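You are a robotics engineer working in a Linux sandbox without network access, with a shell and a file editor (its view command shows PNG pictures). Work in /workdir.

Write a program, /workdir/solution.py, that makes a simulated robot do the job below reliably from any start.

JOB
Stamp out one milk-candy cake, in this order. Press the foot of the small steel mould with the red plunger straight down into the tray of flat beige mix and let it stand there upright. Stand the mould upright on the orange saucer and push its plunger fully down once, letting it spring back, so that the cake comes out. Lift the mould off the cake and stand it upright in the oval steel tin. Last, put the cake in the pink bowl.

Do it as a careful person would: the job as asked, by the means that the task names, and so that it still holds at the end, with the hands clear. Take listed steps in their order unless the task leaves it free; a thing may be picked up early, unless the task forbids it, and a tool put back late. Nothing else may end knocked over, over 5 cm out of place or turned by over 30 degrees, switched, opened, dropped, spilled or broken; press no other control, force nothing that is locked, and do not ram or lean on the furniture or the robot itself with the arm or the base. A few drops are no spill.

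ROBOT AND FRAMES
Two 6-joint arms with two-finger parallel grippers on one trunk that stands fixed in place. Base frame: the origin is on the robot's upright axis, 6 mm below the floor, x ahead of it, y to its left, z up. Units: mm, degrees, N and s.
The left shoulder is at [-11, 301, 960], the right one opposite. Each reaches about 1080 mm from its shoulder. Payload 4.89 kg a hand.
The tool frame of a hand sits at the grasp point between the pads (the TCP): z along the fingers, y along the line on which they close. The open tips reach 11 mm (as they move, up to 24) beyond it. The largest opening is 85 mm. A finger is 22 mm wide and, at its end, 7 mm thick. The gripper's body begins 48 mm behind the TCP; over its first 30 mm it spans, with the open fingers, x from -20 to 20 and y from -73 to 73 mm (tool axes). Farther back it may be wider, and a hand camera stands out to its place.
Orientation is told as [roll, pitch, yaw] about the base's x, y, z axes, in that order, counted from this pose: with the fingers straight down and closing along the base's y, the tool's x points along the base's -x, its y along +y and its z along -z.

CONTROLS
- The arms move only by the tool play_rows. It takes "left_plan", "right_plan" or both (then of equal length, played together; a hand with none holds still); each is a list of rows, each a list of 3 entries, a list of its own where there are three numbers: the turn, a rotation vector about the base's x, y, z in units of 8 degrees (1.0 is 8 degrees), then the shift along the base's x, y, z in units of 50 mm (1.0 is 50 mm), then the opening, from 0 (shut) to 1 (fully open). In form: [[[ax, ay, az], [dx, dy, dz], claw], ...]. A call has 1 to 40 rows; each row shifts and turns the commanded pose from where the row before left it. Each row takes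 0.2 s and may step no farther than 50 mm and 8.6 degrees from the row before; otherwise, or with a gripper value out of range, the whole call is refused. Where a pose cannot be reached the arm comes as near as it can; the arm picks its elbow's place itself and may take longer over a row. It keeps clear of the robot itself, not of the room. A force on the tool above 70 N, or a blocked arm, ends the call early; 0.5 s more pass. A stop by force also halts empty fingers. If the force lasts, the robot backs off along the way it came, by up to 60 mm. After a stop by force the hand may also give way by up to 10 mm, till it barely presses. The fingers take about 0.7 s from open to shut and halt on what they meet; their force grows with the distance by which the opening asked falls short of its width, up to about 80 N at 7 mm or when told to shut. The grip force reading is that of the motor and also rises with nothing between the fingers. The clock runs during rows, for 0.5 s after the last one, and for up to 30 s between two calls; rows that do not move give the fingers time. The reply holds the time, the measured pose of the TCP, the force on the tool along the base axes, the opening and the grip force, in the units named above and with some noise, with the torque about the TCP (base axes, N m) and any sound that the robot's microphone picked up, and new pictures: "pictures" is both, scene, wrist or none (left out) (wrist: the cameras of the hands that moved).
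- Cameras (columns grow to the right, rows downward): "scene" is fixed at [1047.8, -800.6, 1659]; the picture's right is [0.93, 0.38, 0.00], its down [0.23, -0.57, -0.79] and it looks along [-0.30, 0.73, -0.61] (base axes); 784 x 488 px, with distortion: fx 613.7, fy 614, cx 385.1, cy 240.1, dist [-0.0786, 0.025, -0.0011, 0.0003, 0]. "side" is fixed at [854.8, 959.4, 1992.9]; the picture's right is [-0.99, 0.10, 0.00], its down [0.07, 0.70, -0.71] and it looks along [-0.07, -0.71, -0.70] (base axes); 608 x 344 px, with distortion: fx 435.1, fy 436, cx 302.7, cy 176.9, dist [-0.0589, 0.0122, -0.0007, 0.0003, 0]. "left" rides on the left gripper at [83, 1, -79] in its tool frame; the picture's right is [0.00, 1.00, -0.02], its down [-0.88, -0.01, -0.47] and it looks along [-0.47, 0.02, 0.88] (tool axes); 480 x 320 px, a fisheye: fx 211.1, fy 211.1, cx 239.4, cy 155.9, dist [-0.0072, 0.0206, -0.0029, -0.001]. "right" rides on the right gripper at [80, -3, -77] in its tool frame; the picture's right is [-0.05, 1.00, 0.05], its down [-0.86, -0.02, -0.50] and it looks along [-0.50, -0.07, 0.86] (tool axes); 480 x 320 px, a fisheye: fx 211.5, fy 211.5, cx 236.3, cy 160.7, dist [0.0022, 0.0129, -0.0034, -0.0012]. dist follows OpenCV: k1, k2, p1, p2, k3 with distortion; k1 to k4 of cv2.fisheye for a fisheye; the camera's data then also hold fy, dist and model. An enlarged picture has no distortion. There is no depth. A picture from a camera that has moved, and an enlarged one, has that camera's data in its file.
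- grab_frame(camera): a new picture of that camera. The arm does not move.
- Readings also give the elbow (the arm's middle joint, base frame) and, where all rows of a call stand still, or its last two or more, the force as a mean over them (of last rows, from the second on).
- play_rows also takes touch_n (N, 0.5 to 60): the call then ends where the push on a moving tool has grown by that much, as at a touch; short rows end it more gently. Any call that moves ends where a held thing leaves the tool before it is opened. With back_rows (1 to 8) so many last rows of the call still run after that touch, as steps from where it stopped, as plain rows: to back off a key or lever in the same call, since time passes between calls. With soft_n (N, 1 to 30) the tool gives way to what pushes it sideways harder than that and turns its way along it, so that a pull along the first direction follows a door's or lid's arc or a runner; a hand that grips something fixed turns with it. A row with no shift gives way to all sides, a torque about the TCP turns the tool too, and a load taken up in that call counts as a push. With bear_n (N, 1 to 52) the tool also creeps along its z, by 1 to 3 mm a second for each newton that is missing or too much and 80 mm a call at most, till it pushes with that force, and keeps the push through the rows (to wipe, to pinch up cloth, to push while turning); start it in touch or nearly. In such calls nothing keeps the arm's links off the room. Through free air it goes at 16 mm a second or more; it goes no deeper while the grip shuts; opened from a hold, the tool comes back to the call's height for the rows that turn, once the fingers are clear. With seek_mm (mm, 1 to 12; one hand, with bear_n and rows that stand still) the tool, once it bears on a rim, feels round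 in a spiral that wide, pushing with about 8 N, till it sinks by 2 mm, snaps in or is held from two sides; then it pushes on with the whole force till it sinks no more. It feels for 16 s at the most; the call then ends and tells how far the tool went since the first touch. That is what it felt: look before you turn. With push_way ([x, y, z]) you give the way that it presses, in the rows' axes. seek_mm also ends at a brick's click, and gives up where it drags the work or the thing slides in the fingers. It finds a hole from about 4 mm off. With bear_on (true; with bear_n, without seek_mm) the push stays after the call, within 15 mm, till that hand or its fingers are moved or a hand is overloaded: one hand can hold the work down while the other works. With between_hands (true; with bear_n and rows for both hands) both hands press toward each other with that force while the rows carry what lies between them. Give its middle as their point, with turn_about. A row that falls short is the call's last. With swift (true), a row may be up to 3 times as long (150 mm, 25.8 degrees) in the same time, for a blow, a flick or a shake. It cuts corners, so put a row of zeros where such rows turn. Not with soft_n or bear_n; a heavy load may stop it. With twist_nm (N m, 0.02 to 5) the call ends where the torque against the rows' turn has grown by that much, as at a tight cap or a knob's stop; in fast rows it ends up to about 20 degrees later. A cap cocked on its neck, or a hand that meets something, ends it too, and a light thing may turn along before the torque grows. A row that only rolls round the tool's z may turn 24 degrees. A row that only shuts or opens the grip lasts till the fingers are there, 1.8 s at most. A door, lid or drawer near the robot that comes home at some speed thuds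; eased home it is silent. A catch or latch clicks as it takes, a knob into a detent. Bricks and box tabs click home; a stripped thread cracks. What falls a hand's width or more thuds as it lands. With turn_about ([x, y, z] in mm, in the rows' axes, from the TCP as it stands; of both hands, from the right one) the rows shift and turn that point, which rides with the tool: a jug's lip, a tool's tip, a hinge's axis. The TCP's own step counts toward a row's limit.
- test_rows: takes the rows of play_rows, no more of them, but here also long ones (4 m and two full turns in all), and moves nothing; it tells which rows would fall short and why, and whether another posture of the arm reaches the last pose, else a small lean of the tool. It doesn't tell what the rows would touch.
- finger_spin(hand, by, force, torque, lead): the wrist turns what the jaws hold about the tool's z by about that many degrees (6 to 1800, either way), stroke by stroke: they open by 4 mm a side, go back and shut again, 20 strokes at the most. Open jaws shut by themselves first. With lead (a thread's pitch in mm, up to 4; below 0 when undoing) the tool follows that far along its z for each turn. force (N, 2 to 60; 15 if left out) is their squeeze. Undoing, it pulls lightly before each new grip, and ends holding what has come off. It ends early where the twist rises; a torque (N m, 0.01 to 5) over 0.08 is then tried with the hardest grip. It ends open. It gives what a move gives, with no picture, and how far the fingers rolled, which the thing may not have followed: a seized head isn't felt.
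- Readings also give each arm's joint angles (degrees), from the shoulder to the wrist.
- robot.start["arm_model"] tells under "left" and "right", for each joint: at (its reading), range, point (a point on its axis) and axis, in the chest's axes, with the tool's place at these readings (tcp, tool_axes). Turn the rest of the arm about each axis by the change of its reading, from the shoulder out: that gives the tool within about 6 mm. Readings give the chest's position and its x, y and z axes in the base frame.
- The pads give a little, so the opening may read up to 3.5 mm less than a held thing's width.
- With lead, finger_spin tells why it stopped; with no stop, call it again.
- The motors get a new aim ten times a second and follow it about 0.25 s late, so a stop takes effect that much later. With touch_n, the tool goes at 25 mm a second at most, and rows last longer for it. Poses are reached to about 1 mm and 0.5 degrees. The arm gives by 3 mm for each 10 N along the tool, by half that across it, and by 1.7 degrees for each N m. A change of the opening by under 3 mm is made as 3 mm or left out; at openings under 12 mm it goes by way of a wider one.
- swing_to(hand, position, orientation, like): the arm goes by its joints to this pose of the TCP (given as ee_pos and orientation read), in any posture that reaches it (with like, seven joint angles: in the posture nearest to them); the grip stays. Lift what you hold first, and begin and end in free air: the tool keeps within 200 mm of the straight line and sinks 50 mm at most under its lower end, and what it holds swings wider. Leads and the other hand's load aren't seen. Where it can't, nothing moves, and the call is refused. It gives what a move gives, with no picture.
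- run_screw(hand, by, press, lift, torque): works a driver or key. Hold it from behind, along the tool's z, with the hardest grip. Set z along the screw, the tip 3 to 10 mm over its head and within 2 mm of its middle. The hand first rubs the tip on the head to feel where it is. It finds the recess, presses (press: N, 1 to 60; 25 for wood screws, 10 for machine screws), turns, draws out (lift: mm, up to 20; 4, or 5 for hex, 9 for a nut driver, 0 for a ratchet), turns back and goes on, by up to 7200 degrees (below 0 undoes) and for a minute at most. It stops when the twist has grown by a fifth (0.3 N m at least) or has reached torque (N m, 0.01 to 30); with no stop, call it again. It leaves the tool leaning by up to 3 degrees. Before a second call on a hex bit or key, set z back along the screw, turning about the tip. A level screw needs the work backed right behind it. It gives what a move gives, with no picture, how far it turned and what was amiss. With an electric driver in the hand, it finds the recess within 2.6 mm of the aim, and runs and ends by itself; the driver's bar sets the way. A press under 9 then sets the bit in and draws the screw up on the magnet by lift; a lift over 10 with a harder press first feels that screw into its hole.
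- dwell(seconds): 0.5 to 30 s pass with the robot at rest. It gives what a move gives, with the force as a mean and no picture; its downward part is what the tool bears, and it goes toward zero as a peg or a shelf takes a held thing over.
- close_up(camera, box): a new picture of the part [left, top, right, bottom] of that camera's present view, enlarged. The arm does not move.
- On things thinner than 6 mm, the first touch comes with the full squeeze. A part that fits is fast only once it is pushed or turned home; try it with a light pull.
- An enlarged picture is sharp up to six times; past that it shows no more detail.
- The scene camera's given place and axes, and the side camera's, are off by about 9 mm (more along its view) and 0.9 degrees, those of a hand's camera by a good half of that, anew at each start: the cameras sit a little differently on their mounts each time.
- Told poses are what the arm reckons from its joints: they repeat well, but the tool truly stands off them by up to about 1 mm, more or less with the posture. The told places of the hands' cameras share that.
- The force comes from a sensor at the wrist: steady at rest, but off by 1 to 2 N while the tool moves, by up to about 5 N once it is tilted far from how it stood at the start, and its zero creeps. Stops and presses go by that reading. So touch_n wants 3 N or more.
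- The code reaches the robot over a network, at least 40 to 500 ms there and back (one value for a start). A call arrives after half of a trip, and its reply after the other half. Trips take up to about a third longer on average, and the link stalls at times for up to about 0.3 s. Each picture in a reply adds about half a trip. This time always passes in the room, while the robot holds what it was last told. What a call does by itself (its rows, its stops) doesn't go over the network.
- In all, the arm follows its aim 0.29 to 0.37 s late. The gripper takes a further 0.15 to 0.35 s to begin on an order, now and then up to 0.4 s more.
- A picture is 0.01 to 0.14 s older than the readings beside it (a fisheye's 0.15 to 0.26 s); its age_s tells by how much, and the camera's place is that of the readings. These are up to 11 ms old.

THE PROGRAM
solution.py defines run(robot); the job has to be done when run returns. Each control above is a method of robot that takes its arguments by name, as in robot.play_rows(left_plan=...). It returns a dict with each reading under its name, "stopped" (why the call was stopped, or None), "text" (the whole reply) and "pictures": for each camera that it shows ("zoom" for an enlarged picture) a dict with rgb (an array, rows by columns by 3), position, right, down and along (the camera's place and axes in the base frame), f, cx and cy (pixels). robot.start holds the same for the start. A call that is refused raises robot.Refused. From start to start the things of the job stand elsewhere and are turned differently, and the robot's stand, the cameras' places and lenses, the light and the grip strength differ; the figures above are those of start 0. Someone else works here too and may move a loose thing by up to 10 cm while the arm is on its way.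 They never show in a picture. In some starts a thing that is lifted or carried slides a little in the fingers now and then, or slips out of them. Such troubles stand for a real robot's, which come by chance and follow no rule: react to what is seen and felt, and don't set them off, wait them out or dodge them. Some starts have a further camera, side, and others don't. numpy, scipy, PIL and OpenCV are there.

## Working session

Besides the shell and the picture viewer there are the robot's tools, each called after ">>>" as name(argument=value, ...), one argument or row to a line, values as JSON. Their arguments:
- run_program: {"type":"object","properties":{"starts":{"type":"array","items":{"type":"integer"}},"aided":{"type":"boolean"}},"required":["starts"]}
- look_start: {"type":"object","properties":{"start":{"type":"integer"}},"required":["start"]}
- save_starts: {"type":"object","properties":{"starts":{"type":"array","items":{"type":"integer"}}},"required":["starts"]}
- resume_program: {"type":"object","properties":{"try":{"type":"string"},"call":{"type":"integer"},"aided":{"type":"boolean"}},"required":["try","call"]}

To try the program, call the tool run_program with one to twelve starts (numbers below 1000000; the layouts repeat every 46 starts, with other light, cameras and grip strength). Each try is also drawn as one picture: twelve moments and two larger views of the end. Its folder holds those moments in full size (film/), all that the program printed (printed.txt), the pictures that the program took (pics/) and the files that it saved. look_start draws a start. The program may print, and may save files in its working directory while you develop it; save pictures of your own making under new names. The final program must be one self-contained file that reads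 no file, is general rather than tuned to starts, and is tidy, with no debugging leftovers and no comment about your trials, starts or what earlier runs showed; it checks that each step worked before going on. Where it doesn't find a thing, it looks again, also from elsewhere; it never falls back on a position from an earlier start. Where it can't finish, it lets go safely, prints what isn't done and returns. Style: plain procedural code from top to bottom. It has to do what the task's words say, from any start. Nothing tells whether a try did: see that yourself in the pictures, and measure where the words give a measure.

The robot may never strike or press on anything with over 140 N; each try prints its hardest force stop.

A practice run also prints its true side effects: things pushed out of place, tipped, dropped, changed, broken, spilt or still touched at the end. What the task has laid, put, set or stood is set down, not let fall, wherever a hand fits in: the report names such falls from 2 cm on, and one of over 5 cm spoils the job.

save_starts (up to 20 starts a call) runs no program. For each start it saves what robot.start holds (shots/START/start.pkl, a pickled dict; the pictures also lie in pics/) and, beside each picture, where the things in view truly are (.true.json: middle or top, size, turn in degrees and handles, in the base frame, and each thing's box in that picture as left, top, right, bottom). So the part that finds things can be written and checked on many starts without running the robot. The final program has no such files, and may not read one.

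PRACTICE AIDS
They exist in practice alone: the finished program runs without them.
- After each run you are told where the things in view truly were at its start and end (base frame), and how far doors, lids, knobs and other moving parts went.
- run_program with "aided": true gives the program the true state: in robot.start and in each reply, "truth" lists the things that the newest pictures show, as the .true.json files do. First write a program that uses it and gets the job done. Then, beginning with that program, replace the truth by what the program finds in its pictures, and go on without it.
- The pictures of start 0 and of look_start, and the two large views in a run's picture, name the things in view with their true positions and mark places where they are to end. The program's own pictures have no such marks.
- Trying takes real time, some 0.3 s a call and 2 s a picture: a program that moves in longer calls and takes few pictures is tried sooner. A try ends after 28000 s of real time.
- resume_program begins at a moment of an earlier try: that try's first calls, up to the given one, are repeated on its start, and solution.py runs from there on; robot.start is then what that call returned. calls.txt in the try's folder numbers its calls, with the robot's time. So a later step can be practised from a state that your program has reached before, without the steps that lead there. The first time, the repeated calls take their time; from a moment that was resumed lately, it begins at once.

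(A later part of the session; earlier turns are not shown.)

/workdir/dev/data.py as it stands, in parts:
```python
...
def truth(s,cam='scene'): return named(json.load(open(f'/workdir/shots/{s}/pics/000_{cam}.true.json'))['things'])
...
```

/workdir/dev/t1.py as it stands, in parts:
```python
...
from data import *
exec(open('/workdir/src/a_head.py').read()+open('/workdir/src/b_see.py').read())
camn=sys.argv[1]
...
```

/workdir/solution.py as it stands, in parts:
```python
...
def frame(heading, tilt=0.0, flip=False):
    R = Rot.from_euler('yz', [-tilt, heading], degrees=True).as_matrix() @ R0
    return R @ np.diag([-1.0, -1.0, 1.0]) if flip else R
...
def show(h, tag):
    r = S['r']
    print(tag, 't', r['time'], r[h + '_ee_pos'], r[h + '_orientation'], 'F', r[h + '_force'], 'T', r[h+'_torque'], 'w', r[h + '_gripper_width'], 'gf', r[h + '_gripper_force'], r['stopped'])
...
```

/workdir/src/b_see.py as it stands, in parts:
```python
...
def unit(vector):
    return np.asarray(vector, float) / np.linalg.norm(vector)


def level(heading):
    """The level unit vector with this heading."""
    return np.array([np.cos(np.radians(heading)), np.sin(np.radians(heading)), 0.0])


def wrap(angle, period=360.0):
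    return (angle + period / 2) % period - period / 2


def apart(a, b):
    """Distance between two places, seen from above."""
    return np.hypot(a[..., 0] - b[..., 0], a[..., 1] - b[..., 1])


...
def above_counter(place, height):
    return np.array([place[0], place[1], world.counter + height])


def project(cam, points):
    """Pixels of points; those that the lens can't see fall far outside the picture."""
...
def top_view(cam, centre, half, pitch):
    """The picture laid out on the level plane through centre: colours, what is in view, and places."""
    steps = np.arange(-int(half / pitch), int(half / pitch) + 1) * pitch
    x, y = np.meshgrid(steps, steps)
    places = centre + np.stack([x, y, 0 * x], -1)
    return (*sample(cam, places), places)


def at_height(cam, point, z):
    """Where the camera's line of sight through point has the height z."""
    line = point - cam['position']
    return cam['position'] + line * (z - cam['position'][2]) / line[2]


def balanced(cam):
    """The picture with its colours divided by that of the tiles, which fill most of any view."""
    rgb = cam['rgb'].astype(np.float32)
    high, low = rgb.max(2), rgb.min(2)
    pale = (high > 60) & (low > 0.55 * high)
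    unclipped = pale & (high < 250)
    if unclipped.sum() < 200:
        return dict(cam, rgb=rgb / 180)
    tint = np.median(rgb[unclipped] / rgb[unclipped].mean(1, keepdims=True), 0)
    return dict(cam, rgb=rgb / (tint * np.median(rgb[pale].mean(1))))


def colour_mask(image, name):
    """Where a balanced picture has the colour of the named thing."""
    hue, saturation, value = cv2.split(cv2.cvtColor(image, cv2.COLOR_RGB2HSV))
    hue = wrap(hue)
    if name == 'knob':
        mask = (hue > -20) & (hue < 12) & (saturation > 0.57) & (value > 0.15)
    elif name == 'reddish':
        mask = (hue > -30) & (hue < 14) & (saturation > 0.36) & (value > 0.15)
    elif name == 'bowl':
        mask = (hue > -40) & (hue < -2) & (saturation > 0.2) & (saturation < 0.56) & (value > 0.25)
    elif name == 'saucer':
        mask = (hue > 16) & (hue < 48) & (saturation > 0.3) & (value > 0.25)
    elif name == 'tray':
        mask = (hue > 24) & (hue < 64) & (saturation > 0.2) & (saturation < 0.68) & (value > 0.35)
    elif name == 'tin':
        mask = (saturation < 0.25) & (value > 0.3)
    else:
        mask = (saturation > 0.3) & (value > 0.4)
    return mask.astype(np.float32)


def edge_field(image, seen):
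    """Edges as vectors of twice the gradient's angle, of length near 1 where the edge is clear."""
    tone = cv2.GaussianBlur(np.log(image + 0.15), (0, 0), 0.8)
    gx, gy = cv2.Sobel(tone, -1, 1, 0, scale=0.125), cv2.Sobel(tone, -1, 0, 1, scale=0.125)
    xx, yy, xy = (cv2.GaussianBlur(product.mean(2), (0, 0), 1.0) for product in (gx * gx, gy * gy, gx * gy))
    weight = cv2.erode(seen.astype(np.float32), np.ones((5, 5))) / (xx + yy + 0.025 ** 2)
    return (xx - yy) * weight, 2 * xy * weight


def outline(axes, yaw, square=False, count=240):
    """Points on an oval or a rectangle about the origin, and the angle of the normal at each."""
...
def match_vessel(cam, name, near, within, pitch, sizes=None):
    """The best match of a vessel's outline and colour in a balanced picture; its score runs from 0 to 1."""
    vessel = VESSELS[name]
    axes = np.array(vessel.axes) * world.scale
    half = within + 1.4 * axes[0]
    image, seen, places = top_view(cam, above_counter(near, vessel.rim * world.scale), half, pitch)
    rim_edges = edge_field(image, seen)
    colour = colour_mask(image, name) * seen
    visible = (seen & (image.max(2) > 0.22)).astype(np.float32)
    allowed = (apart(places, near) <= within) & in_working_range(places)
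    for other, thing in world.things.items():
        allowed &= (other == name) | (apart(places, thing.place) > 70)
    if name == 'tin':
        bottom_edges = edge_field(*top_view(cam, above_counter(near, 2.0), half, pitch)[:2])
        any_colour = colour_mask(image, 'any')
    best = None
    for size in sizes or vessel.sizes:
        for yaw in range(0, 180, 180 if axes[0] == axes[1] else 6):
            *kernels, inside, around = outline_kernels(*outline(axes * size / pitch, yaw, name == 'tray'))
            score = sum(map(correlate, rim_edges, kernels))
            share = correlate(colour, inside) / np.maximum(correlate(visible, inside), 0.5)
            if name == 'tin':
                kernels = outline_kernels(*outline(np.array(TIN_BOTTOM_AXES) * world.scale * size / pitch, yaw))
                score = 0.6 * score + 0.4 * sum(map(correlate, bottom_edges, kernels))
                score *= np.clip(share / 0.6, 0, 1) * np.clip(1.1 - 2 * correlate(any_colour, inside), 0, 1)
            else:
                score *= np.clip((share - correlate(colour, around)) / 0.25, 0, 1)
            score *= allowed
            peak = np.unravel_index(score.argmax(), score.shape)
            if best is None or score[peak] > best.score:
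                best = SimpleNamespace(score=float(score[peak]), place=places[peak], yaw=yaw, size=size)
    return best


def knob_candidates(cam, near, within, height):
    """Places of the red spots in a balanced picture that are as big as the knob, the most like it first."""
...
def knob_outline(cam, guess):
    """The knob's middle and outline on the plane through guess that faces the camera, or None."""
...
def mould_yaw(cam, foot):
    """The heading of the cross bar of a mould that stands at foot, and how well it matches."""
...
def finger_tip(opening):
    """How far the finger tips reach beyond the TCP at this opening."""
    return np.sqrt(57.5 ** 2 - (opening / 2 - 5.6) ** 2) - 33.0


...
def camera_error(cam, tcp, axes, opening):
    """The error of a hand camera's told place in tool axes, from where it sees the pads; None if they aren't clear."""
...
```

View /tmp/m.png

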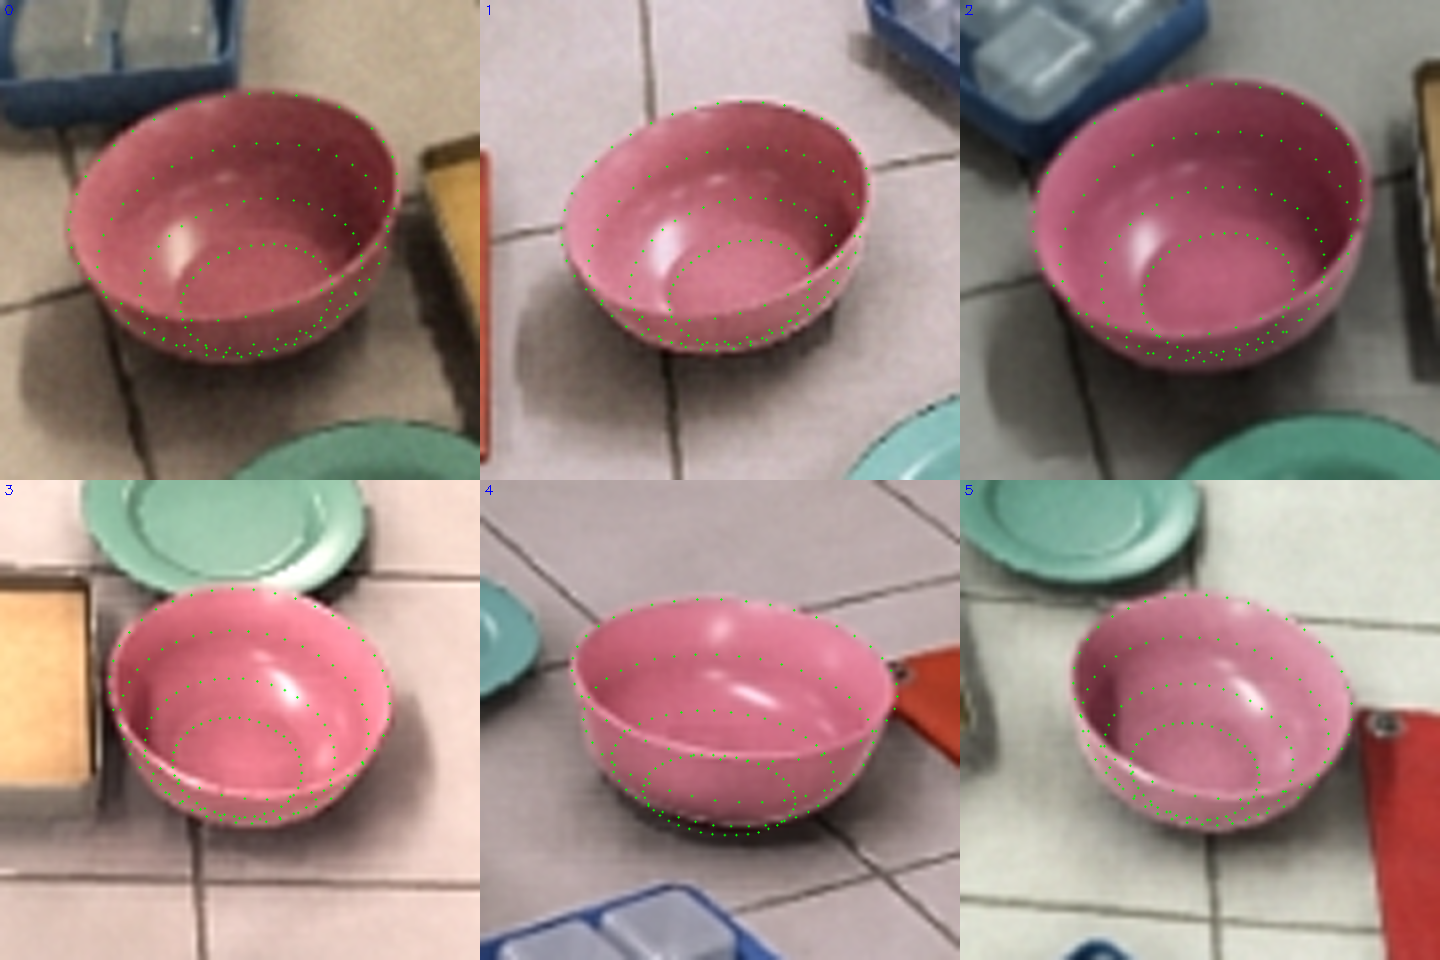

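```bash
cd /workdir && cat > src/a_head.py <<'E'
"""Stamp out one milk-candy cake with the polvoron mould and put it in the pink bowl.

Units are mm, degrees and N, in the base frame. Sizes of things are nominal and are multiplied by
the scale of the workplace, which is measured on the mould's knob.
"""
from itertools import product
from types import SimpleNamespace

import cv2
import numpy as np
from scipy.ndimage import map_coordinates
from scipy.spatial.transform import Rotation

HANDS = ('left', 'right')
SIDE = {'left': -1.0, 'right': 1.0}
UP = np.array([0.0, 0.0, 1.0])
TRIES = 8

# The arms. "Swing" is the tool's heading off the plane of its arm; the last joint can't pass a swing of 0.
UPPER_ARM, FOREARM, WRIST_ASIDE, WRIST_LINK, HAND_LENGTH = 425.0, 392.0, 134.0, 100.0, 242.0
LONGEST_SPAN = 813.0
SWINGS = [*range(14, 135, 6), *range(346, 225, -6)]
CAMERA_MOUNT = np.array([82.0, 0.0, -78.0])
CLEAR_SIGHT = np.array([-0.375, 0.0, 0.927])
FULL_OPENING, LOOK_OPENING, STEM_OPENING = 85.0, 70.0, 48.0
STEM_CROSSING = 15.0
SURVEY_Z, TRAVEL_HEIGHT = 1280.0, 170.0

# The things. Axes are half axes.
COUNTER_HEIGHT = 927.0
FOOT_AXES, FOOT_HEIGHT = (28.0, 21.5), 29.5
STEM_WIDTH = 19.0
BAR_AXES, BAR_HEIGHT = (29.5, 5.2), 89.0
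KNOB_RADIUS, KNOB_HEIGHT, MOULD_HEIGHT = 12.37, 109.5, 114.0
PLUNGER_TRAVEL = 12.7
CAKE_AXES, CAKE_HEIGHT = (22.2, 17.1), 13.5
TIN_BOTTOM_AXES = (60.0, 38.0)
BOWL_PROFILE = (0, 30, 42, 50, 57, 61, 66, 70, 71), (6, 6, 10, 16, 26, 36, 59, 59, 0)
# The rim's axes and height, the floor's height, and the sizes that the vessel comes in.
VESSELS = {
    'bowl': SimpleNamespace(axes=(68.5, 68.5), rim=59.0, floor=6.0, sizes=(0.98, 1.0, 1.02)),
    'saucer': SimpleNamespace(axes=(75.0, 75.0), rim=18.0, floor=5.5, sizes=np.arange(0.9, 1.11, 0.02)),
    'tray': SimpleNamespace(axes=(88.5, 73.0), rim=32.0, floor=18.5, sizes=(1.0,)),
    'tin': SimpleNamespace(axes=(71.0, 46.5), rim=38.0, floor=4.0, sizes=(0.98, 1.02)),
}

# What the program knows about the robot and the counter as it goes.
world = SimpleNamespace()


class Stuck(Exception):
    """The job cannot be finished."""


class Mishap(Exception):
    """A step went wrong and can be tried again."""


E
python3 - <<'E'
s=open('/workdir/src/b_see.py').read()
i=s.index('def balanced'); j=s.index('def colour_mask')
s=s[:i]+'''def balanced(cam, white=None):
    """The picture with its colours divided by that of the tiles, which fill most of any wide view."""
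    rgb = cam['rgb'].astype(np.float32)
    if white is None:
        high, low = rgb.max(2), rgb.min(2)
        pale = (high > 60) & (low > 0.55 * high)
        unclipped = rgb[pale & (high < 250)]
        white = 180.0
        if len(unclipped) > 200:
            white = np.median(unclipped / unclipped.mean(1, keepdims=True), 0) * np.median(rgb[pale].mean(1))
    return dict(cam, rgb=rgb / white, white=white)


'''+s[j:]
s=s.replace("for size in sizes or vessel.sizes:","for size in vessel.sizes if sizes is None else sizes:")
s=s.replace("best = SimpleNamespace(score=float(score[peak]), place=places[peak], yaw=yaw, size=size)","best = SimpleNamespace(score=float(score[peak]), yaw=yaw, size=size,\n                                       place=above_counter(places[peak], vessel.floor * world.scale))")
s=s.replace("(cv2.GaussianBlur(product.mean(2), (0, 0), 1.0) for product in (gx * gx, gy * gy, gx * gy))","(cv2.GaussianBlur(part.mean(2), (0, 0), 1.0) for part in (gx * gx, gy * gy, gx * gy))")
s=s.replace("""    for other, thing in world.things.items():
        allowed &= (other == name) | (apart(places, thing.place) > 70)
""","""    for other in VESSELS.keys() & world.things.keys() - {name}:
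        allowed &= apart(places, world.things[other].place) > 50
""")
open('/workdir/src/b_see.py','w').write(s)
E
cat > src/c_arm.py <<'E'


# ---------------------------------------------------------------- arms

def pose(hand, tcp, heading, tilt):
    """The pose in which the tool leans forward along heading by tilt, with its camera on top."""
    forward, cosine, sine = level(heading), *level(tilt)[:2]
    axes = np.array([cosine * forward + sine * UP, level(heading - 90), sine * forward - cosine * UP]).T
    return SimpleNamespace(hand=hand, tcp=np.asarray(tcp, float), heading=heading, tilt=tilt, axes=axes)


def moved(start, offset):
    return pose(start.hand, start.tcp + offset, start.heading, start.tilt)


def drawn_back(start, distance):
    return moved(start, -distance * start.axes[:, 2])


def swung(hand, tcp, swing, tilt):
    """The pose with this swing."""
    offset = tcp - world.base[hand]
    aside = SIDE[hand] * WRIST_ASIDE + HAND_LENGTH * level(tilt)[1] * level(swing)[1]
    plane = np.arctan2(offset[1], offset[0]) - np.arcsin(np.clip(aside / np.hypot(*offset[:2]), -1, 1))
    return pose(hand, tcp, np.degrees(plane) + swing, tilt)


def hand_pose(hand):
    """The hand's measured pose."""
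    turn = Rotation.from_euler('xyz', world.reading[hand + '_orientation'], degrees=True)
    axes = turn.as_matrix() @ np.diag([-1.0, 1.0, -1.0])
    heading = np.degrees(np.arctan2(axes[0, 1], -axes[1, 1]))
    tilt = np.degrees(np.arctan2(axes[:, 2] @ level(heading), -axes[2, 2]))
    return SimpleNamespace(hand=hand, tcp=np.array(world.reading[hand + '_ee_pos']), heading=heading, tilt=tilt, axes=axes)


def posture(goal):
    """How the arm stands at a pose."""
    base, side, fingers = world.base[goal.hand], SIDE[goal.hand], goal.axes[:, 2]
    wrist = goal.tcp - HAND_LENGTH * fingers
    bearing = np.arctan2(wrist[1] - base[1], wrist[0] - base[0])
    plane = np.degrees(bearing - side * np.arcsin(min(1.0, WRIST_ASIDE / apart(wrist, base))))
    forward, aside = level(plane), side * WRIST_ASIDE * level(plane + 90)
    forearm_end = wrist - WRIST_LINK * unit((fingers @ forward) * UP - fingers[2] * forward) - aside
    ahead, rise = (forearm_end - base) @ forward, forearm_end[2] - base[2]
    span = np.hypot(ahead, rise)
    lift = np.arctan2(rise, ahead) + np.arccos(np.clip((span ** 2 + UPPER_ARM ** 2 - FOREARM ** 2) / (2 * span * UPPER_ARM), -1, 1))
    elbow = base + UPPER_ARM * (np.cos(lift) * forward + np.sin(lift) * UP)
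    return SimpleNamespace(swing=(goal.heading - plane) % 360, forward=forward, ahead=ahead, span=span,
                           joints=np.array([elbow + aside, elbow, forearm_end, forearm_end + aside, wrist]))


def within_reach(goal):
    """The pose, drawn toward the arm's base as far as the arm needs."""
    for _ in range(3):
        arm = posture(goal)
        if arm.span > LONGEST_SPAN:
            goal = moved(goal, arm.forward * (LONGEST_SPAN - arm.span) * arm.span / arm.ahead)
    return goal


def play(hand, steps, **limits):
    """Play steps of (turn, shift) at the hand's present opening. Returns whether the hand was stopped."""
    rows = [[list(np.divide(turn, 8.0)), list(np.divide(shift, 50.0)), world.opening[hand] / FULL_OPENING]
            for turn, shift in steps]
    for first in range(0, len(rows), 40):
        world.reading = world.robot.play_rows(**{hand + '_plan': rows[first:first + 40]}, **limits)
        if world.reading['stopped']:
            return True
    return False


def standing_still(count):
    return [(np.zeros(3), np.zeros(3))] * count


def grip(hand, opening):
    """Bring the fingers to an opening. Returns the width and the force that they then read."""
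    world.opening[hand] = opening
    for _ in range(3):
        if not play(hand, standing_still(4)):
            break
    return world.reading[hand + '_gripper_width'], world.reading[hand + '_gripper_force']


def steps_between(start, goal, stride):
    """Steps along the straight line between two poses, kept within the arm's reach."""
    ends = [np.r_[end.tcp, posture(end).swing, end.tilt] for end in (start, goal)]
    count = int(max(np.linalg.norm(goal.tcp - start.tcp) / stride, np.linalg.norm((ends[1] - ends[0])[3:]) / 7)) + 1
    for _ in range(TRIES):
        way = [within_reach(swung(goal.hand, point[:3], *point[3:])) for point in np.linspace(*ends, count + 1)[1:-1]]
        steps = [(Rotation.from_matrix(after.axes @ before.axes.T).as_rotvec(degrees=True), after.tcp - before.tcp)
                 for before, after in zip([start, *way], [*way, goal])]
        if (np.linalg.norm(steps, axis=2) < (8.4, 49.0)).all():
            return steps
        count += 1 + count // 4
    raise Mishap('the arm has no smooth way to its goal')


def glide(goal, stride=40.0, **limits):
    """Move straight to a pose, and make sure that the hand is there."""
    goal = within_reach(goal)
    for _ in range(2):
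        if play(goal.hand, steps_between(hand_pose(goal.hand), goal, stride) + standing_still(2), **limits):
            raise Mishap(world.reading['stopped'])
        miss = np.linalg.norm(hand_pose(goal.hand).tcp - goal.tcp)
        if miss < 1.2:
            break
    if miss > 6:
        raise Mishap(f'the {goal.hand} hand fell {miss:.0f} mm short')


def feel_down(hand, depth, force):
    """Sink slowly by depth at most, until the push has grown by force. Returns whether it did."""
    count = int(depth / 1.2) + 1
    return play(hand, [(np.zeros(3), -UP * depth / count)] * count, touch_n=force)


def park(hand):
    """Take the hand high up beside its own shoulder, out of the other's way."""
    glide(swung(hand, np.array([380.0, -SIDE[hand] * 540.0, SURVEY_Z]), 180.0, 0.0))
    world.parked.add(hand)


def travel(goal):
    """Move through free air to a pose above the things on the counter."""
    for other in set(HANDS) - world.parked - {goal.hand}:
        park(other)
    if abs(posture(goal).swing - posture(hand_pose(goal.hand)).swing) > 185:
        park(goal.hand)
    world.parked.discard(goal.hand)
    glide(goal, 30.0 if world.holder else 45.0)
E
cat > src/d_plan.py <<'E'


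# ---------------------------------------------------------------- planning

def gripper_points(opening):
    """Points on the edges of the gripper's underside, in tool axes."""
    tip, face = finger_tip(opening), opening / 2
    lines = [[(-10, face, tip), (-10, face + 7, tip), (-11, face + 13, tip - 20), (-13.5, face + 14, tip - 38),
              (-13.5, face + 30, tip - 47), (-13.5, 69, -72), (-20, 38, -83), (-30, 24, -101)],
             [(10, face, tip), (10, face + 7, tip), (11, face + 13, tip - 20)],
             [(-19.5, face + 12, tip - 40), (-19.5, 18, -77)],
             [(-20, 0, -48), (-38, 0, -90), (-58, 20, -95), (-58, 20, -125), (-42, 0, -140), (-42, 0, -HAND_LENGTH)]]
    half = np.concatenate([np.linspace(a, b, 12) for line in lines for a, b in zip(line, line[1:])])
    return np.r_[half, half * (1, -1, 1)]


def extent(name):
    """The radius and the height of the upright cylinder that holds a thing."""
    if name == 'mould':
        return BAR_AXES[0] * world.scale, world.things[name].place[2] - world.counter + MOULD_HEIGHT * world.scale
    return VESSELS[name].axes[0] * world.scale, VESSELS[name].rim * world.scale


def effort(goal, working_on=()):
    """How awkward a pose is: infinite where the arm can't take it or would touch another known thing."""
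    arm = posture(goal)
    if arm.span > LONGEST_SPAN + 0.1 or arm.ahead < 200 or not 11 < abs(wrap(arm.swing)) < 150:
        return np.inf
    links = np.concatenate([np.linspace(a, b, 12) for a, b in zip(arm.joints, arm.joints[1:])])
    fingers = goal.tcp + world.gripper @ goal.axes.T
    room = links[:, 2].min() - world.counter - 60
    for name in world.things.keys() - {'cake', *working_on} - ({world.held} if world.holder else set()):
        radius, height = extent(name)
        for points, thickness in ((links, 55), (fingers, 0)):
            beside, above = apart(points, world.things[name].place) - radius, points[:, 2] - world.counter - height
            room = min(room, np.hypot(np.maximum(beside, 0), np.maximum(above, 0)).min() - thickness)
    if room < 3:
        return np.inf
    wrist_outward = np.hypot(*arm.joints[-1, :2]) - np.hypot(*goal.tcp[:2]) + HAND_LENGTH * level(goal.tilt)[1]
    return (wrist_outward / 80 + max(0, arm.span - 770) / 40 + max(0, 380 - arm.ahead) / 80 + max(0, 25 - room) / 10)


def detour(goal):
    """How far the robot has to go from where it is to take up a pose."""
    return abs(posture(goal).swing - posture(hand_pose(goal.hand)).swing) / 400 + 0.3 * (goal.hand in world.parked)


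def cheapest(options):
    """The choice of least cost among (cost, choice), or None if none is possible."""
    cost, choice = min(options, key=lambda option: option[0], default=(np.inf, None))
    return choice if np.isfinite(cost) else None


def station(like, place, z):
    """The pose at height z, turned like the given one, from which the camera sees place just beyond the fingers."""
    camera, sight = like.axes @ CAMERA_MOUNT, like.axes @ CLEAR_SIGHT
    return pose(like.hand, place - camera - sight * (place[2] - camera[2] - z) / sight[2], like.heading, like.tilt)


def viewpoint(place, z, unlike=None):
    """A good pose at height z for looking at place, turned away from the pose unlike. A load stays level."""
    hands, tilts = ([world.holder], [hand_pose(world.holder).tilt]) if world.holder else (HANDS, (45.0, 25.0))
    options = []
    for hand, swing, tilt in product(hands, SWINGS[::2], tilts):
        wanted = station(swung(hand, place, swing, tilt), place, z)
        view = within_reach(wanted)
        alike = unlike is not None and abs(wrap(view.heading - unlike.heading)) < 35
        options.append((effort(view) + apart(view.tcp, wanted.tcp) / 50 + detour(view) + 5 * alike, view))
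    return cheapest(options)


def stem_pose(like, foot):
    """The pose, turned like the given one, in which the fingers hold the stem of a mould that stands at foot."""
    crossing = foot + UP * (FOOT_HEIGHT * world.scale + 17.5)
    return drawn_back(pose(like.hand, crossing, like.heading, like.tilt), STEM_CROSSING)


def stem_effort(goal, vessel):
    """The effort of holding the stem at a pose and of lifting the foot from there over the vessel's rim."""
    lift = 12 + (VESSELS[vessel].rim - VESSELS[vessel].floor if vessel else 25) * world.scale
    ways = goal, moved(goal, UP * lift), within_reach(drawn_back(goal, 150))
    return max(effort(way, ('mould', vessel)) for way in ways)


def settings(hand, tilt, swing, foot, vessel):
    """The ways, as (cost, pose), to stand the mould at foot when it is held with this tilt and swing."""
    goals = [(stem_pose(swung(hand, foot, other, tilt), foot), other) for other in SWINGS]
    return [(stem_effort(goal, vessel) + abs(other - swing) / 150, goal) for goal, other in goals
            if (other < 180) == (swing < 180)]


def plan_mould_grasp(vessel):
    """The best grasp of the mould for taking it to a vessel; the bar must lie along or across the fingers."""
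    mould, options = world.things['mould'], []
    for hand, tilt, quarter, slack in product(HANDS, (45.0, 50.0), range(4), (0, -7, 7)):
        grasp = stem_pose(pose(hand, mould.place, mould.yaw + 90 * quarter + slack, tilt), mould.place)
        cost = stem_effort(grasp, vessel_under(mould.place)) + abs(slack) / 7 + (tilt - 45) / 4 + detour(grasp)
        if np.isfinite(cost):
            onward = settings(hand, tilt, posture(grasp).swing, world.things[vessel].place, vessel)
            options.append((cost + min(30, *(option[0] for option in onward)), grasp))
    return cheapest(options)


def plan_push():
    """The best pose in which the lower edge of the shut fingers' tips rests on the middle of the knob."""
    top, options = world.things['mould'].place + UP * MOULD_HEIGHT * world.scale, []
    for hand, swing, tilt in product(HANDS, SWINGS, (45.0, 55.0)):
        push = swung(hand, top, swing, tilt)
        push = moved(push, -push.axes @ (-10.1, 0.0, finger_tip(0.0) - 0.9))
        ways = moved(push, UP * 12), within_reach(moved(drawn_back(push, 70), -UP * 20))
        options.append((max(effort(way, ('mould',)) for way in ways) + 3 * detour(push) + (tilt - 45) / 5, push))
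    return cheapest(options)


def rise_over_bowl(points, margin):
    """How far points, given from the counter under the bowl's middle, must rise to clear the bowl by margin."""
    radii, heights = np.array(BOWL_PROFILE) * world.scale
    distance = np.hypot(points[:, 0], points[:, 1])
    wall = np.max([np.interp(distance + shift, radii, heights) for shift in (-margin, 0, margin)], 0)
    return (wall + margin - points[:, 2]).max()


def releases(hand, grasp_tilt, width):
    """The ways, as (cost, pose), to let go of the cake as low in the bowl as the hand gets without touching it."""
    bowl, options = above_counter(world.things['bowl'].place, 0.0), []
    middle = cake_in_hand(grasp_tilt, width)
    edge = outline(np.full(2, np.mean(CAKE_AXES) * world.scale), 0, count=24)[0] - UP * CAKE_HEIGHT * world.scale / 2
    edge = edge @ pose(hand, bowl, 0.0, grasp_tilt).axes
    fingers = gripper_points(width + 8) - middle
    for tilt, beyond in product(np.arange(20.0, 56.0, 2.5), range(-24, 13, 4)):
        if abs(tilt - grasp_tilt) > 20:
            continue
        axes, ahead = pose(hand, bowl, 0.0, tilt).axes, beyond * level(0)
        height = max(rise_over_bowl(ahead + fingers @ axes.T, 3.0), rise_over_bowl(ahead + edge @ axes.T, 1.5))
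        fall = height - (VESSELS['bowl'].floor + CAKE_HEIGHT / 2) * world.scale
        for swing in (14, 20, 28, 40, 55, 305, 320, 332, 340, 346):
            goal = swung(hand, bowl, swing, tilt)
            goal = moved(goal, UP * height + beyond * level(goal.heading) - goal.axes @ middle)
            entry = moved(goal, UP * (VESSELS['bowl'].rim * world.scale + 25 - height) - (28 + beyond) * level(goal.heading))
            cost = max(effort(goal, ('bowl',)), effort(entry, ('bowl',)))
            options.append((cost + fall / 4 + abs(beyond) / 20 + abs(tilt - grasp_tilt) / 20, goal))
    return options


def cake_in_hand(tilt, width):
    """The middle of the held cake in tool axes: the pads' lowest corners reach almost down to its underside."""
    corner = np.array([-8.0, 0.0, finger_tip(width) - 3.0])
    to_middle = np.array([np.interp(tilt, (25, 45), (5.0, 0.0)), 0.0, CAKE_HEIGHT * world.scale / 2 - 3.0 - 1.5])
    return corner + to_middle @ pose(None, UP, 0.0, tilt).axes


def cake_width(heading):
    """The cake's width between fingers that come with this heading."""
    cosine, sine = level(heading - world.things['cake'].yaw)[:2]
    return 2 * world.scale * world.things['cake'].size * np.hypot(CAKE_AXES[0] * sine, CAKE_AXES[1] * cosine)


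def plan_cake_grasp():
    """The best grasp of the cake for taking it to the bowl, across its narrow side if that can be."""
    cake, options = world.things['cake'], []
    narrow, under = cake_width(cake.yaw), (vessel_under(cake.place),)
    for hand, tilt in product(HANDS, (25.0, 35.0, 42.5, 50.0, 55.0)):
        grasps = []
        for swing in SWINGS:
            grasp = swung(hand, cake.place + UP * CAKE_HEIGHT * world.scale / 2, swing, tilt)
            width = cake_width(grasp.heading)
            grasp = moved(grasp, -grasp.axes @ cake_in_hand(tilt, width))
            ways = grasp, moved(grasp, UP * 20), within_reach(station(grasp, cake.place, world.counter + TRAVEL_HEIGHT))
            grasps.append((max(effort(way, under) for way in ways) + (width - narrow) / 5 + tilt / 30, grasp))
        if cheapest(grasps):
            onward = [(cost, posture(goal).swing < 180) for cost, goal in releases(hand, tilt, narrow + 4) if cost < np.inf]
            for cost, grasp in grasps:
                side = posture(grasp).swing < 180
                cost += min((more for more, other in onward if other == side), default=np.inf)
                options.append((cost + detour(grasp), grasp))
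    return cheapest(options)
E
cat > src/e_find.py <<'E'


# ---------------------------------------------------------------- finding things

def placed(cam, camera):
    """The picture with its camera's place corrected."""
    if camera in world.camera_error:
        return dict(cam, position=cam['position'] + hand_pose(camera).axes @ world.camera_error[camera])
    return cam


def picture(camera):
    """A new balanced picture. An empty hand first checks its camera's place against its pads."""
    wide = balanced(world.robot.grab_frame(camera=camera)['pictures'][camera])
    if camera in HANDS and camera not in world.camera_error and world.opening[camera] == LOOK_OPENING:
        pads = world.robot.close_up(camera=camera, box=[140, 170, 340, 290])['pictures']['zoom']
        now = hand_pose(camera)
        error = camera_error(balanced(pads, wide['white']), now.tcp, now.axes, world.reading[camera + '_gripper_width'])
        if error is not None:
            world.camera_error[camera] = error
    return placed(wide, camera)


def enlarged(camera, wide, place, radius):
    """An enlarged picture of the surroundings of a place that the wide picture shows."""
    half = max(20.0, radius * wide['f'] / np.linalg.norm(place - wide['position']))
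    size = wide['rgb'].shape[1::-1]
    pixel = np.clip(project(wide, place), 0, size)
    box = [int(value) for value in np.r_[np.maximum(pixel - half, 0), np.minimum(pixel + half, size)]]
    return placed(balanced(world.robot.close_up(camera=camera, box=box)['pictures']['zoom'], wide['white']), camera)


def vessel_under(place):
    """The name of the vessel that has this place within its rim, or None."""
    for name in VESSELS.keys() & world.things.keys():
        thing = world.things[name]
        offset = (place - thing.place) @ np.array([level(thing.yaw), level(thing.yaw + 90)]).T
        if np.linalg.norm(offset / VESSELS[name].axes, np.inf if name == 'tray' else 2) < 0.9 * world.scale:
            return name
    return None


def floor_under(place):
    """The place on the counter or on a vessel's floor that lies straight below."""
    vessel = vessel_under(place)
    return above_counter(place, VESSELS[vessel].floor * world.scale if vessel else 0.0)


def see_knob(hand, near):
    """The knob's place by its direction and apparent size, and the enlarged picture of it; or None."""
    wide = picture(hand)
    for guess in knob_candidates(wide, near, 170, near[2] - world.counter + KNOB_HEIGHT * world.scale)[:2]:
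        close = enlarged(hand, wide, guess, 55)
        found = knob_outline(close, guess)
        if found:
            middle, half_axes = found
            return close['position'] + (middle - close['position']) * KNOB_RADIUS * world.scale / half_axes[1], close
    return None


def see_mould(hand, near):
    """The mould as the hand sees it, if it stands upright with its plunger up."""
    found = see_knob(hand, near)
    if found is None:
        return None
    knob, close = found
    foot = floor_under(knob)
    if abs(knob[2] - foot[2] - KNOB_HEIGHT * world.scale) > 3 + 0.03 * np.linalg.norm(knob - close['position']):
        return None
    foot[:2] = at_height(close, knob, foot[2] + KNOB_HEIGHT * world.scale)[:2]
    yaw, score = mould_yaw(close, foot)
    return SimpleNamespace(place=foot, yaw=yaw, score=score, knob=knob)


def see_cake(hand, near):
    wide = picture(hand)
    guess = near + UP * CAKE_HEIGHT * world.scale
    close = enlarged(hand, wide, guess, 60)
    return SimpleNamespace(place=near, yaw=world.things['cake'].yaw, score=1.0, size=1.0)


def see_vessel(hand, name, near):
    wide = picture(hand)
    rough = match_vessel(wide, name, near, 130, 2.5)
    return match_vessel(wide, name, rough.place, 6, 1.2) if rough.score > 0.5 else None


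def look(hand, name, near):
    """Look for a thing near a place with the hand as it stands. Returns whether it was seen."""
    if name == 'mould':
        thing = see_mould(hand, near)
    elif name == 'cake':
        thing = see_cake(hand, near)
    else:
        thing = see_vessel(hand, name, near)
    if thing:
        world.things[name] = thing
    return thing is not None


def overviews():
    """Wide pictures of the counter: from the fixed cameras, then from a hand at several places."""
    for hand in set(HANDS) - world.parked - {world.holder}:
        park(hand)
    for camera in ('scene', 'side'):
        if camera in world.robot.start['pictures']:
            yield picture(camera)
    for bearing in (0, 30, 60, -30, -60):
        view = viewpoint(above_counter(720 * level(bearing), 0.0), SURVEY_Z)
        if view:
            travel(view)
            yield picture(view.hand)


def rough_places(name):
    """Places where a thing may be: where it was last seen, then what the overviews show."""
    if name in world.things:
        yield world.things[name].place
    middle = np.array([700.0, 0.0, world.counter])
    for cam in overviews():
        if name == 'mould':
            yield from map(floor_under, knob_candidates(cam, middle, 1400, KNOB_HEIGHT * world.scale)[:2])
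        elif name == 'cake':
            pass
        else:
            match = match_vessel(cam, name, *((middle, 1200) if name == 'bowl' else (world.things['bowl'].place, 800)), 3.0)
            if match.score > 0.5:
                yield match.place


def find(name):
    """Find a thing wherever it is, looking at each likely place from two sides."""
    for place in rough_places(name):
        view = None
        for _ in range(2):
            view = viewpoint(place, SURVEY_Z, view)
            if view:
                travel(view)
                if look(view.hand, name, place):
                    return
    raise Stuck(f'the {name} is not to be seen where and as it should be')


def unmoved(hand, name, tolerance):
    """Look at a thing again. Returns whether it is seen within tolerance of where it was."""
    before = world.things[name].place
    if look(hand, name, before):
        return apart(world.things[name].place, before) < tolerance
    rise(hand)
    find(name)
    return False


def rise(hand):
    """Lift the hand to the height at which it travels."""
    now = hand_pose(hand)
    lack = world.counter + TRAVEL_HEIGHT - now.tcp[2]
    if lack > 3:
        glide(moved(now, UP * lack) if world.holder == hand else drawn_back(now, -lack / now.axes[2, 2]), 15.0)


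def gauge_counter_roughly():
    """Get the counter's height from the bowl's apparent size: both go with the scale of the workplace."""
    for cam in overviews():
        bowl = match_vessel(cam, 'bowl', np.array([700.0, 0.0, 0.0]), 1200, 3.0, np.arange(0.76, 1.3, 0.02))
        if bowl.score > 0.55:
            rim = above_counter(bowl.place, VESSELS['bowl'].rim * world.scale)
            scale_per_depth = bowl.size * world.scale / (cam['position'][2] - rim[2])
            rim_height = COUNTER_HEIGHT + VESSELS['bowl'].rim
            world.scale = scale_per_depth * cam['position'][2] / (1 + scale_per_depth * rim_height)
            world.counter = COUNTER_HEIGHT * world.scale
            bowl.place = above_counter(at_height(cam, rim, rim_height * world.scale), 0.0)
            world.things['bowl'] = bowl
            return
    raise Stuck('the bowl is not to be seen')


def gauge_counter():
    """Measure the scale and the counter's height on the knob, seen from two places."""
    for place in rough_places('mould'):
        view = viewpoint(place + UP * KNOB_HEIGHT * world.scale, SURVEY_Z)
        sights = []
        for aside in (-70, 70, 0) if view else ():
            travel(moved(view, aside * view.axes[:, 1]))
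            found = see_knob(view.hand, place)
            if found:
                sights.append((found[1]['position'], found[0] - found[1]['position']))
            if len(sights) == 2:
                (first, first_line), (second, second_line) = sights
                stretch = np.linalg.lstsq(np.array([first_line, -second_line]).T, second - first, rcond=None)[0]
                knob = first + stretch[0] * first_line
                if np.abs(stretch - 1).max() < 0.15 and np.linalg.norm(second + stretch[1] * second_line - knob) < 2:
                    world.scale *= stretch.mean()
                    world.counter = knob[2] - KNOB_HEIGHT * world.scale
                    if look(view.hand, 'mould', above_counter(knob, 0.0)):
                        return
                sights.pop(0)
    raise Stuck('the mould is not to be seen')


def survey():
    """Find the counter and everything that the job needs."""
    for hand in HANDS:
        world.opening[hand] = LOOK_OPENING
        park(hand)
    gauge_counter_roughly()
    for name in ('saucer', 'tray', 'tin'):
        place = next(rough_places(name), None)
        if place is None:
            raise Stuck(f'the {name} is not to be seen')
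        world.things[name] = SimpleNamespace(place=place, yaw=0.0)
    vessels, world.things = world.things, {}
    gauge_counter()
    for name in sorted(vessels, key=lambda name: vessels[name].place[1] * -np.sign(world.things['mould'].place[1])):
        world.things[name] = vessels[name]
        find(name)
E
cat > src/f_job.py <<'E'


# ---------------------------------------------------------------- the job

def required(plan, what):
    if plan is None:
        raise Stuck(f'no arm can {what}')
    return plan


def let_go(hand, opening):
    grip(hand, opening)
    world.holder = None


def approach_station(grasp):
    """The pose at travel height from which the fingers come straight to the stem."""
    return drawn_back(grasp, (grasp.tcp[2] - world.counter - TRAVEL_HEIGHT) / grasp.axes[2, 2])


def pick_mould(vessel):
    """Take the mould by its stem, with the hand that best brings it to the vessel, and lift it."""
    for _ in range(TRIES):
        grasp = required(plan_mould_grasp(vessel), 'take hold of the mould')
        yaw = world.things['mould'].yaw
        travel(approach_station(grasp))
        if not unmoved(grasp.hand, 'mould', 4) or abs(wrap(world.things['mould'].yaw - yaw, 180)) > 5:
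            continue
        world.opening[grasp.hand] = STEM_OPENING
        glide(drawn_back(stem_pose(grasp, world.things['mould'].place), 65), 25.0)
        if unmoved(grasp.hand, 'mould', 5):
            break
        rise(grasp.hand)
    else:
        raise Stuck('the mould does not stay in one place')
    grasp = stem_pose(grasp, world.things['mould'].place)
    glide(grasp, touch_n=6)
    width, _ = grip(grasp.hand, 0.0)
    if abs(width / (STEM_WIDTH * world.scale) - 1) > 0.25:
        raise Mishap(f'the fingers closed to {width:.0f} mm, not on the stem')
    world.holder, world.held = grasp.hand, 'mould'
    world.knob_in_hand = knob_in_hand(grasp.hand)
    glide(moved(grasp, UP * 30), 5.0)
    rise(grasp.hand)
    return grasp.hand


def knob_in_hand(hand):
    """Where the held mould's knob is, in tool axes."""
    now = hand_pose(hand)
    guess = drawn_back(now, -STEM_CROSSING).tcp + UP * ((KNOB_HEIGHT - FOOT_HEIGHT) * world.scale - 17.5)
    cam = picture(hand)
    found = knob_outline(cam, guess)
    if found is None or world.reading[hand + '_gripper_width'] < 5:
        raise Mishap('the mould is not in the fingers')
    middle, half_axes = found
    return (cam['position'] + (middle - cam['position']) * KNOB_RADIUS * world.scale / half_axes[1] - now.tcp) @ now.axes


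def bare_spot(hand):
    """A free place on the counter that both arms reach."""
    things = [(world.things[name].place, extent(name)[0]) for name in VESSELS]
    corners = np.concatenate([place + outline((50, 50), 0, count=12)[0] for place, _ in things])
    hull = cv2.convexHull(corners[:, :2].astype(np.float32))
    middle = above_counter(corners.mean(0), 0.0)
    options = []
    for x, y in product(range(-400, 401, 10), repeat=2):
        spot = middle + (x, y, 0)
        farther = max(apart(spot, base) for base in world.base.values())
        room = min(apart(spot, place) - radius for place, radius in things)
        if farther < 1000 and room > 45 and cv2.pointPolygonTest(hull, tuple(spot[:2]), True) > 30:
            options.append((max(0, farther - 850) / 100 + max(0, 80 - room) / 30, spot))
    for _ in range(3):
        view = required(viewpoint(required(cheapest(options), 'hand the mould over'), SURVEY_Z), 'look at the counter')
        travel(view)
        cam = picture(hand)
        options = [(cost + clutter(cam, spot), spot) for cost, spot in options]
        spot = cheapest(options)
        if spot is not None and clutter(cam, spot) < 1:
            return spot
    raise Stuck('there is no free place to hand the mould over')


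def set_mould(hand, vessel, force):
    """Stand the held mould on the vessel, or on the counter if only the other arm reaches the vessel."""
    for _ in range(TRIES):
        now = hand_pose(hand)
        tilt = 5.0 * round(now.tilt / 5)
        foot = world.things[vessel].place if vessel else bare_spot(hand)
        goal = cheapest(settings(hand, tilt, posture(now).swing, foot, vessel))
        if goal is None and vessel:
            vessel, force = None, 4
            continue
        travel(station(required(goal, 'set the mould down'), foot, world.counter + TRAVEL_HEIGHT))
        if vessel is None or unmoved(hand, vessel, 6):
            break
    else:
        raise Stuck(f'the {vessel} does not stay in one place')
    goal = stem_pose(goal, world.things[vessel].place if vessel else foot)
    glide(moved(goal, UP * 70), 20.0)
    slide = goal.axes @ (knob_in_hand(hand) - world.knob_in_hand)
    print('slide', slide.round(1))
    glide(moved(goal, UP * (8 - slide[2])), touch_n=5)
    if not feel_down(hand, 25, force):
        raise Mishap('the mould met nothing to stand on')
    print('touch at', (hand_pose(hand).tcp - goal.tcp).round(1), world.reading[hand + '_force'], world.reading['stopped'])
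    let_go(hand, STEM_OPENING)
    world.things['mould'].place = floor_under(drawn_back(goal, -STEM_CROSSING).tcp)
    glide(drawn_back(goal, 15), 5.0)
    rise(hand)
    unmoved(hand, 'mould', 10)


def recover(mishap):
    """Get the hands clear after a step went wrong."""
    print('Trying again, because', mishap)
    for hand in set(HANDS) - world.parked:
        let_go(hand, max(STEM_OPENING, world.opening[hand]))
        rise(hand)


def stand_mould(vessel, force):
    """Press the mould straight down on the vessel's floor, and leave it standing there upright."""
    for _ in range(TRIES):
        try:
            set_mould(pick_mould(vessel), vessel, force)
            if vessel_under(world.things['mould'].place) == vessel:
                return
        except Mishap as mishap:
            recover(mishap)
            find('mould')
    raise Stuck(f'the mould does not come to stand on the {vessel}')


def push_plunger():
    """Push the plunger down to its stop once, with the shut fingers, and see that it springs back."""
    for _ in range(TRIES):
        push = required(plan_push(), 'push the plunger')
        view = moved(drawn_back(push, 70), -UP * 20)
        travel(view)
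        if unmoved(push.hand, 'mould', 2):
            break
    grip(push.hand, 0.0)
    glide(moved(push, UP * 10), 15.0)
    stroke = PLUNGER_TRAVEL * world.scale
    for force in (10, 20, 30):
        stopped = feel_down(push.hand, hand_pose(push.hand).tcp[2] - push.tcp[2] + stroke + force / 2 + 5, force)
        depth = push.tcp[2] - hand_pose(push.hand).tcp[2]
        print('plunger', stopped, round(depth, 1), round(stroke, 1), world.reading[push.hand + '_force'])
        if depth > stroke - 3:
            break
    glide(moved(push, UP * 12), 4.0)
    world.opening[push.hand] = STEM_OPENING
    glide(view, 15.0)
    unmoved(push.hand, 'mould', 5)
    if not stopped or depth < stroke - 3:
        raise Stuck('the plunger did not go down to its stop')
    mould = world.things['mould']
    world.things['cake'] = SimpleNamespace(place=mould.place.copy(), yaw=mould.yaw, size=1.0)


def pinch(hand, width):
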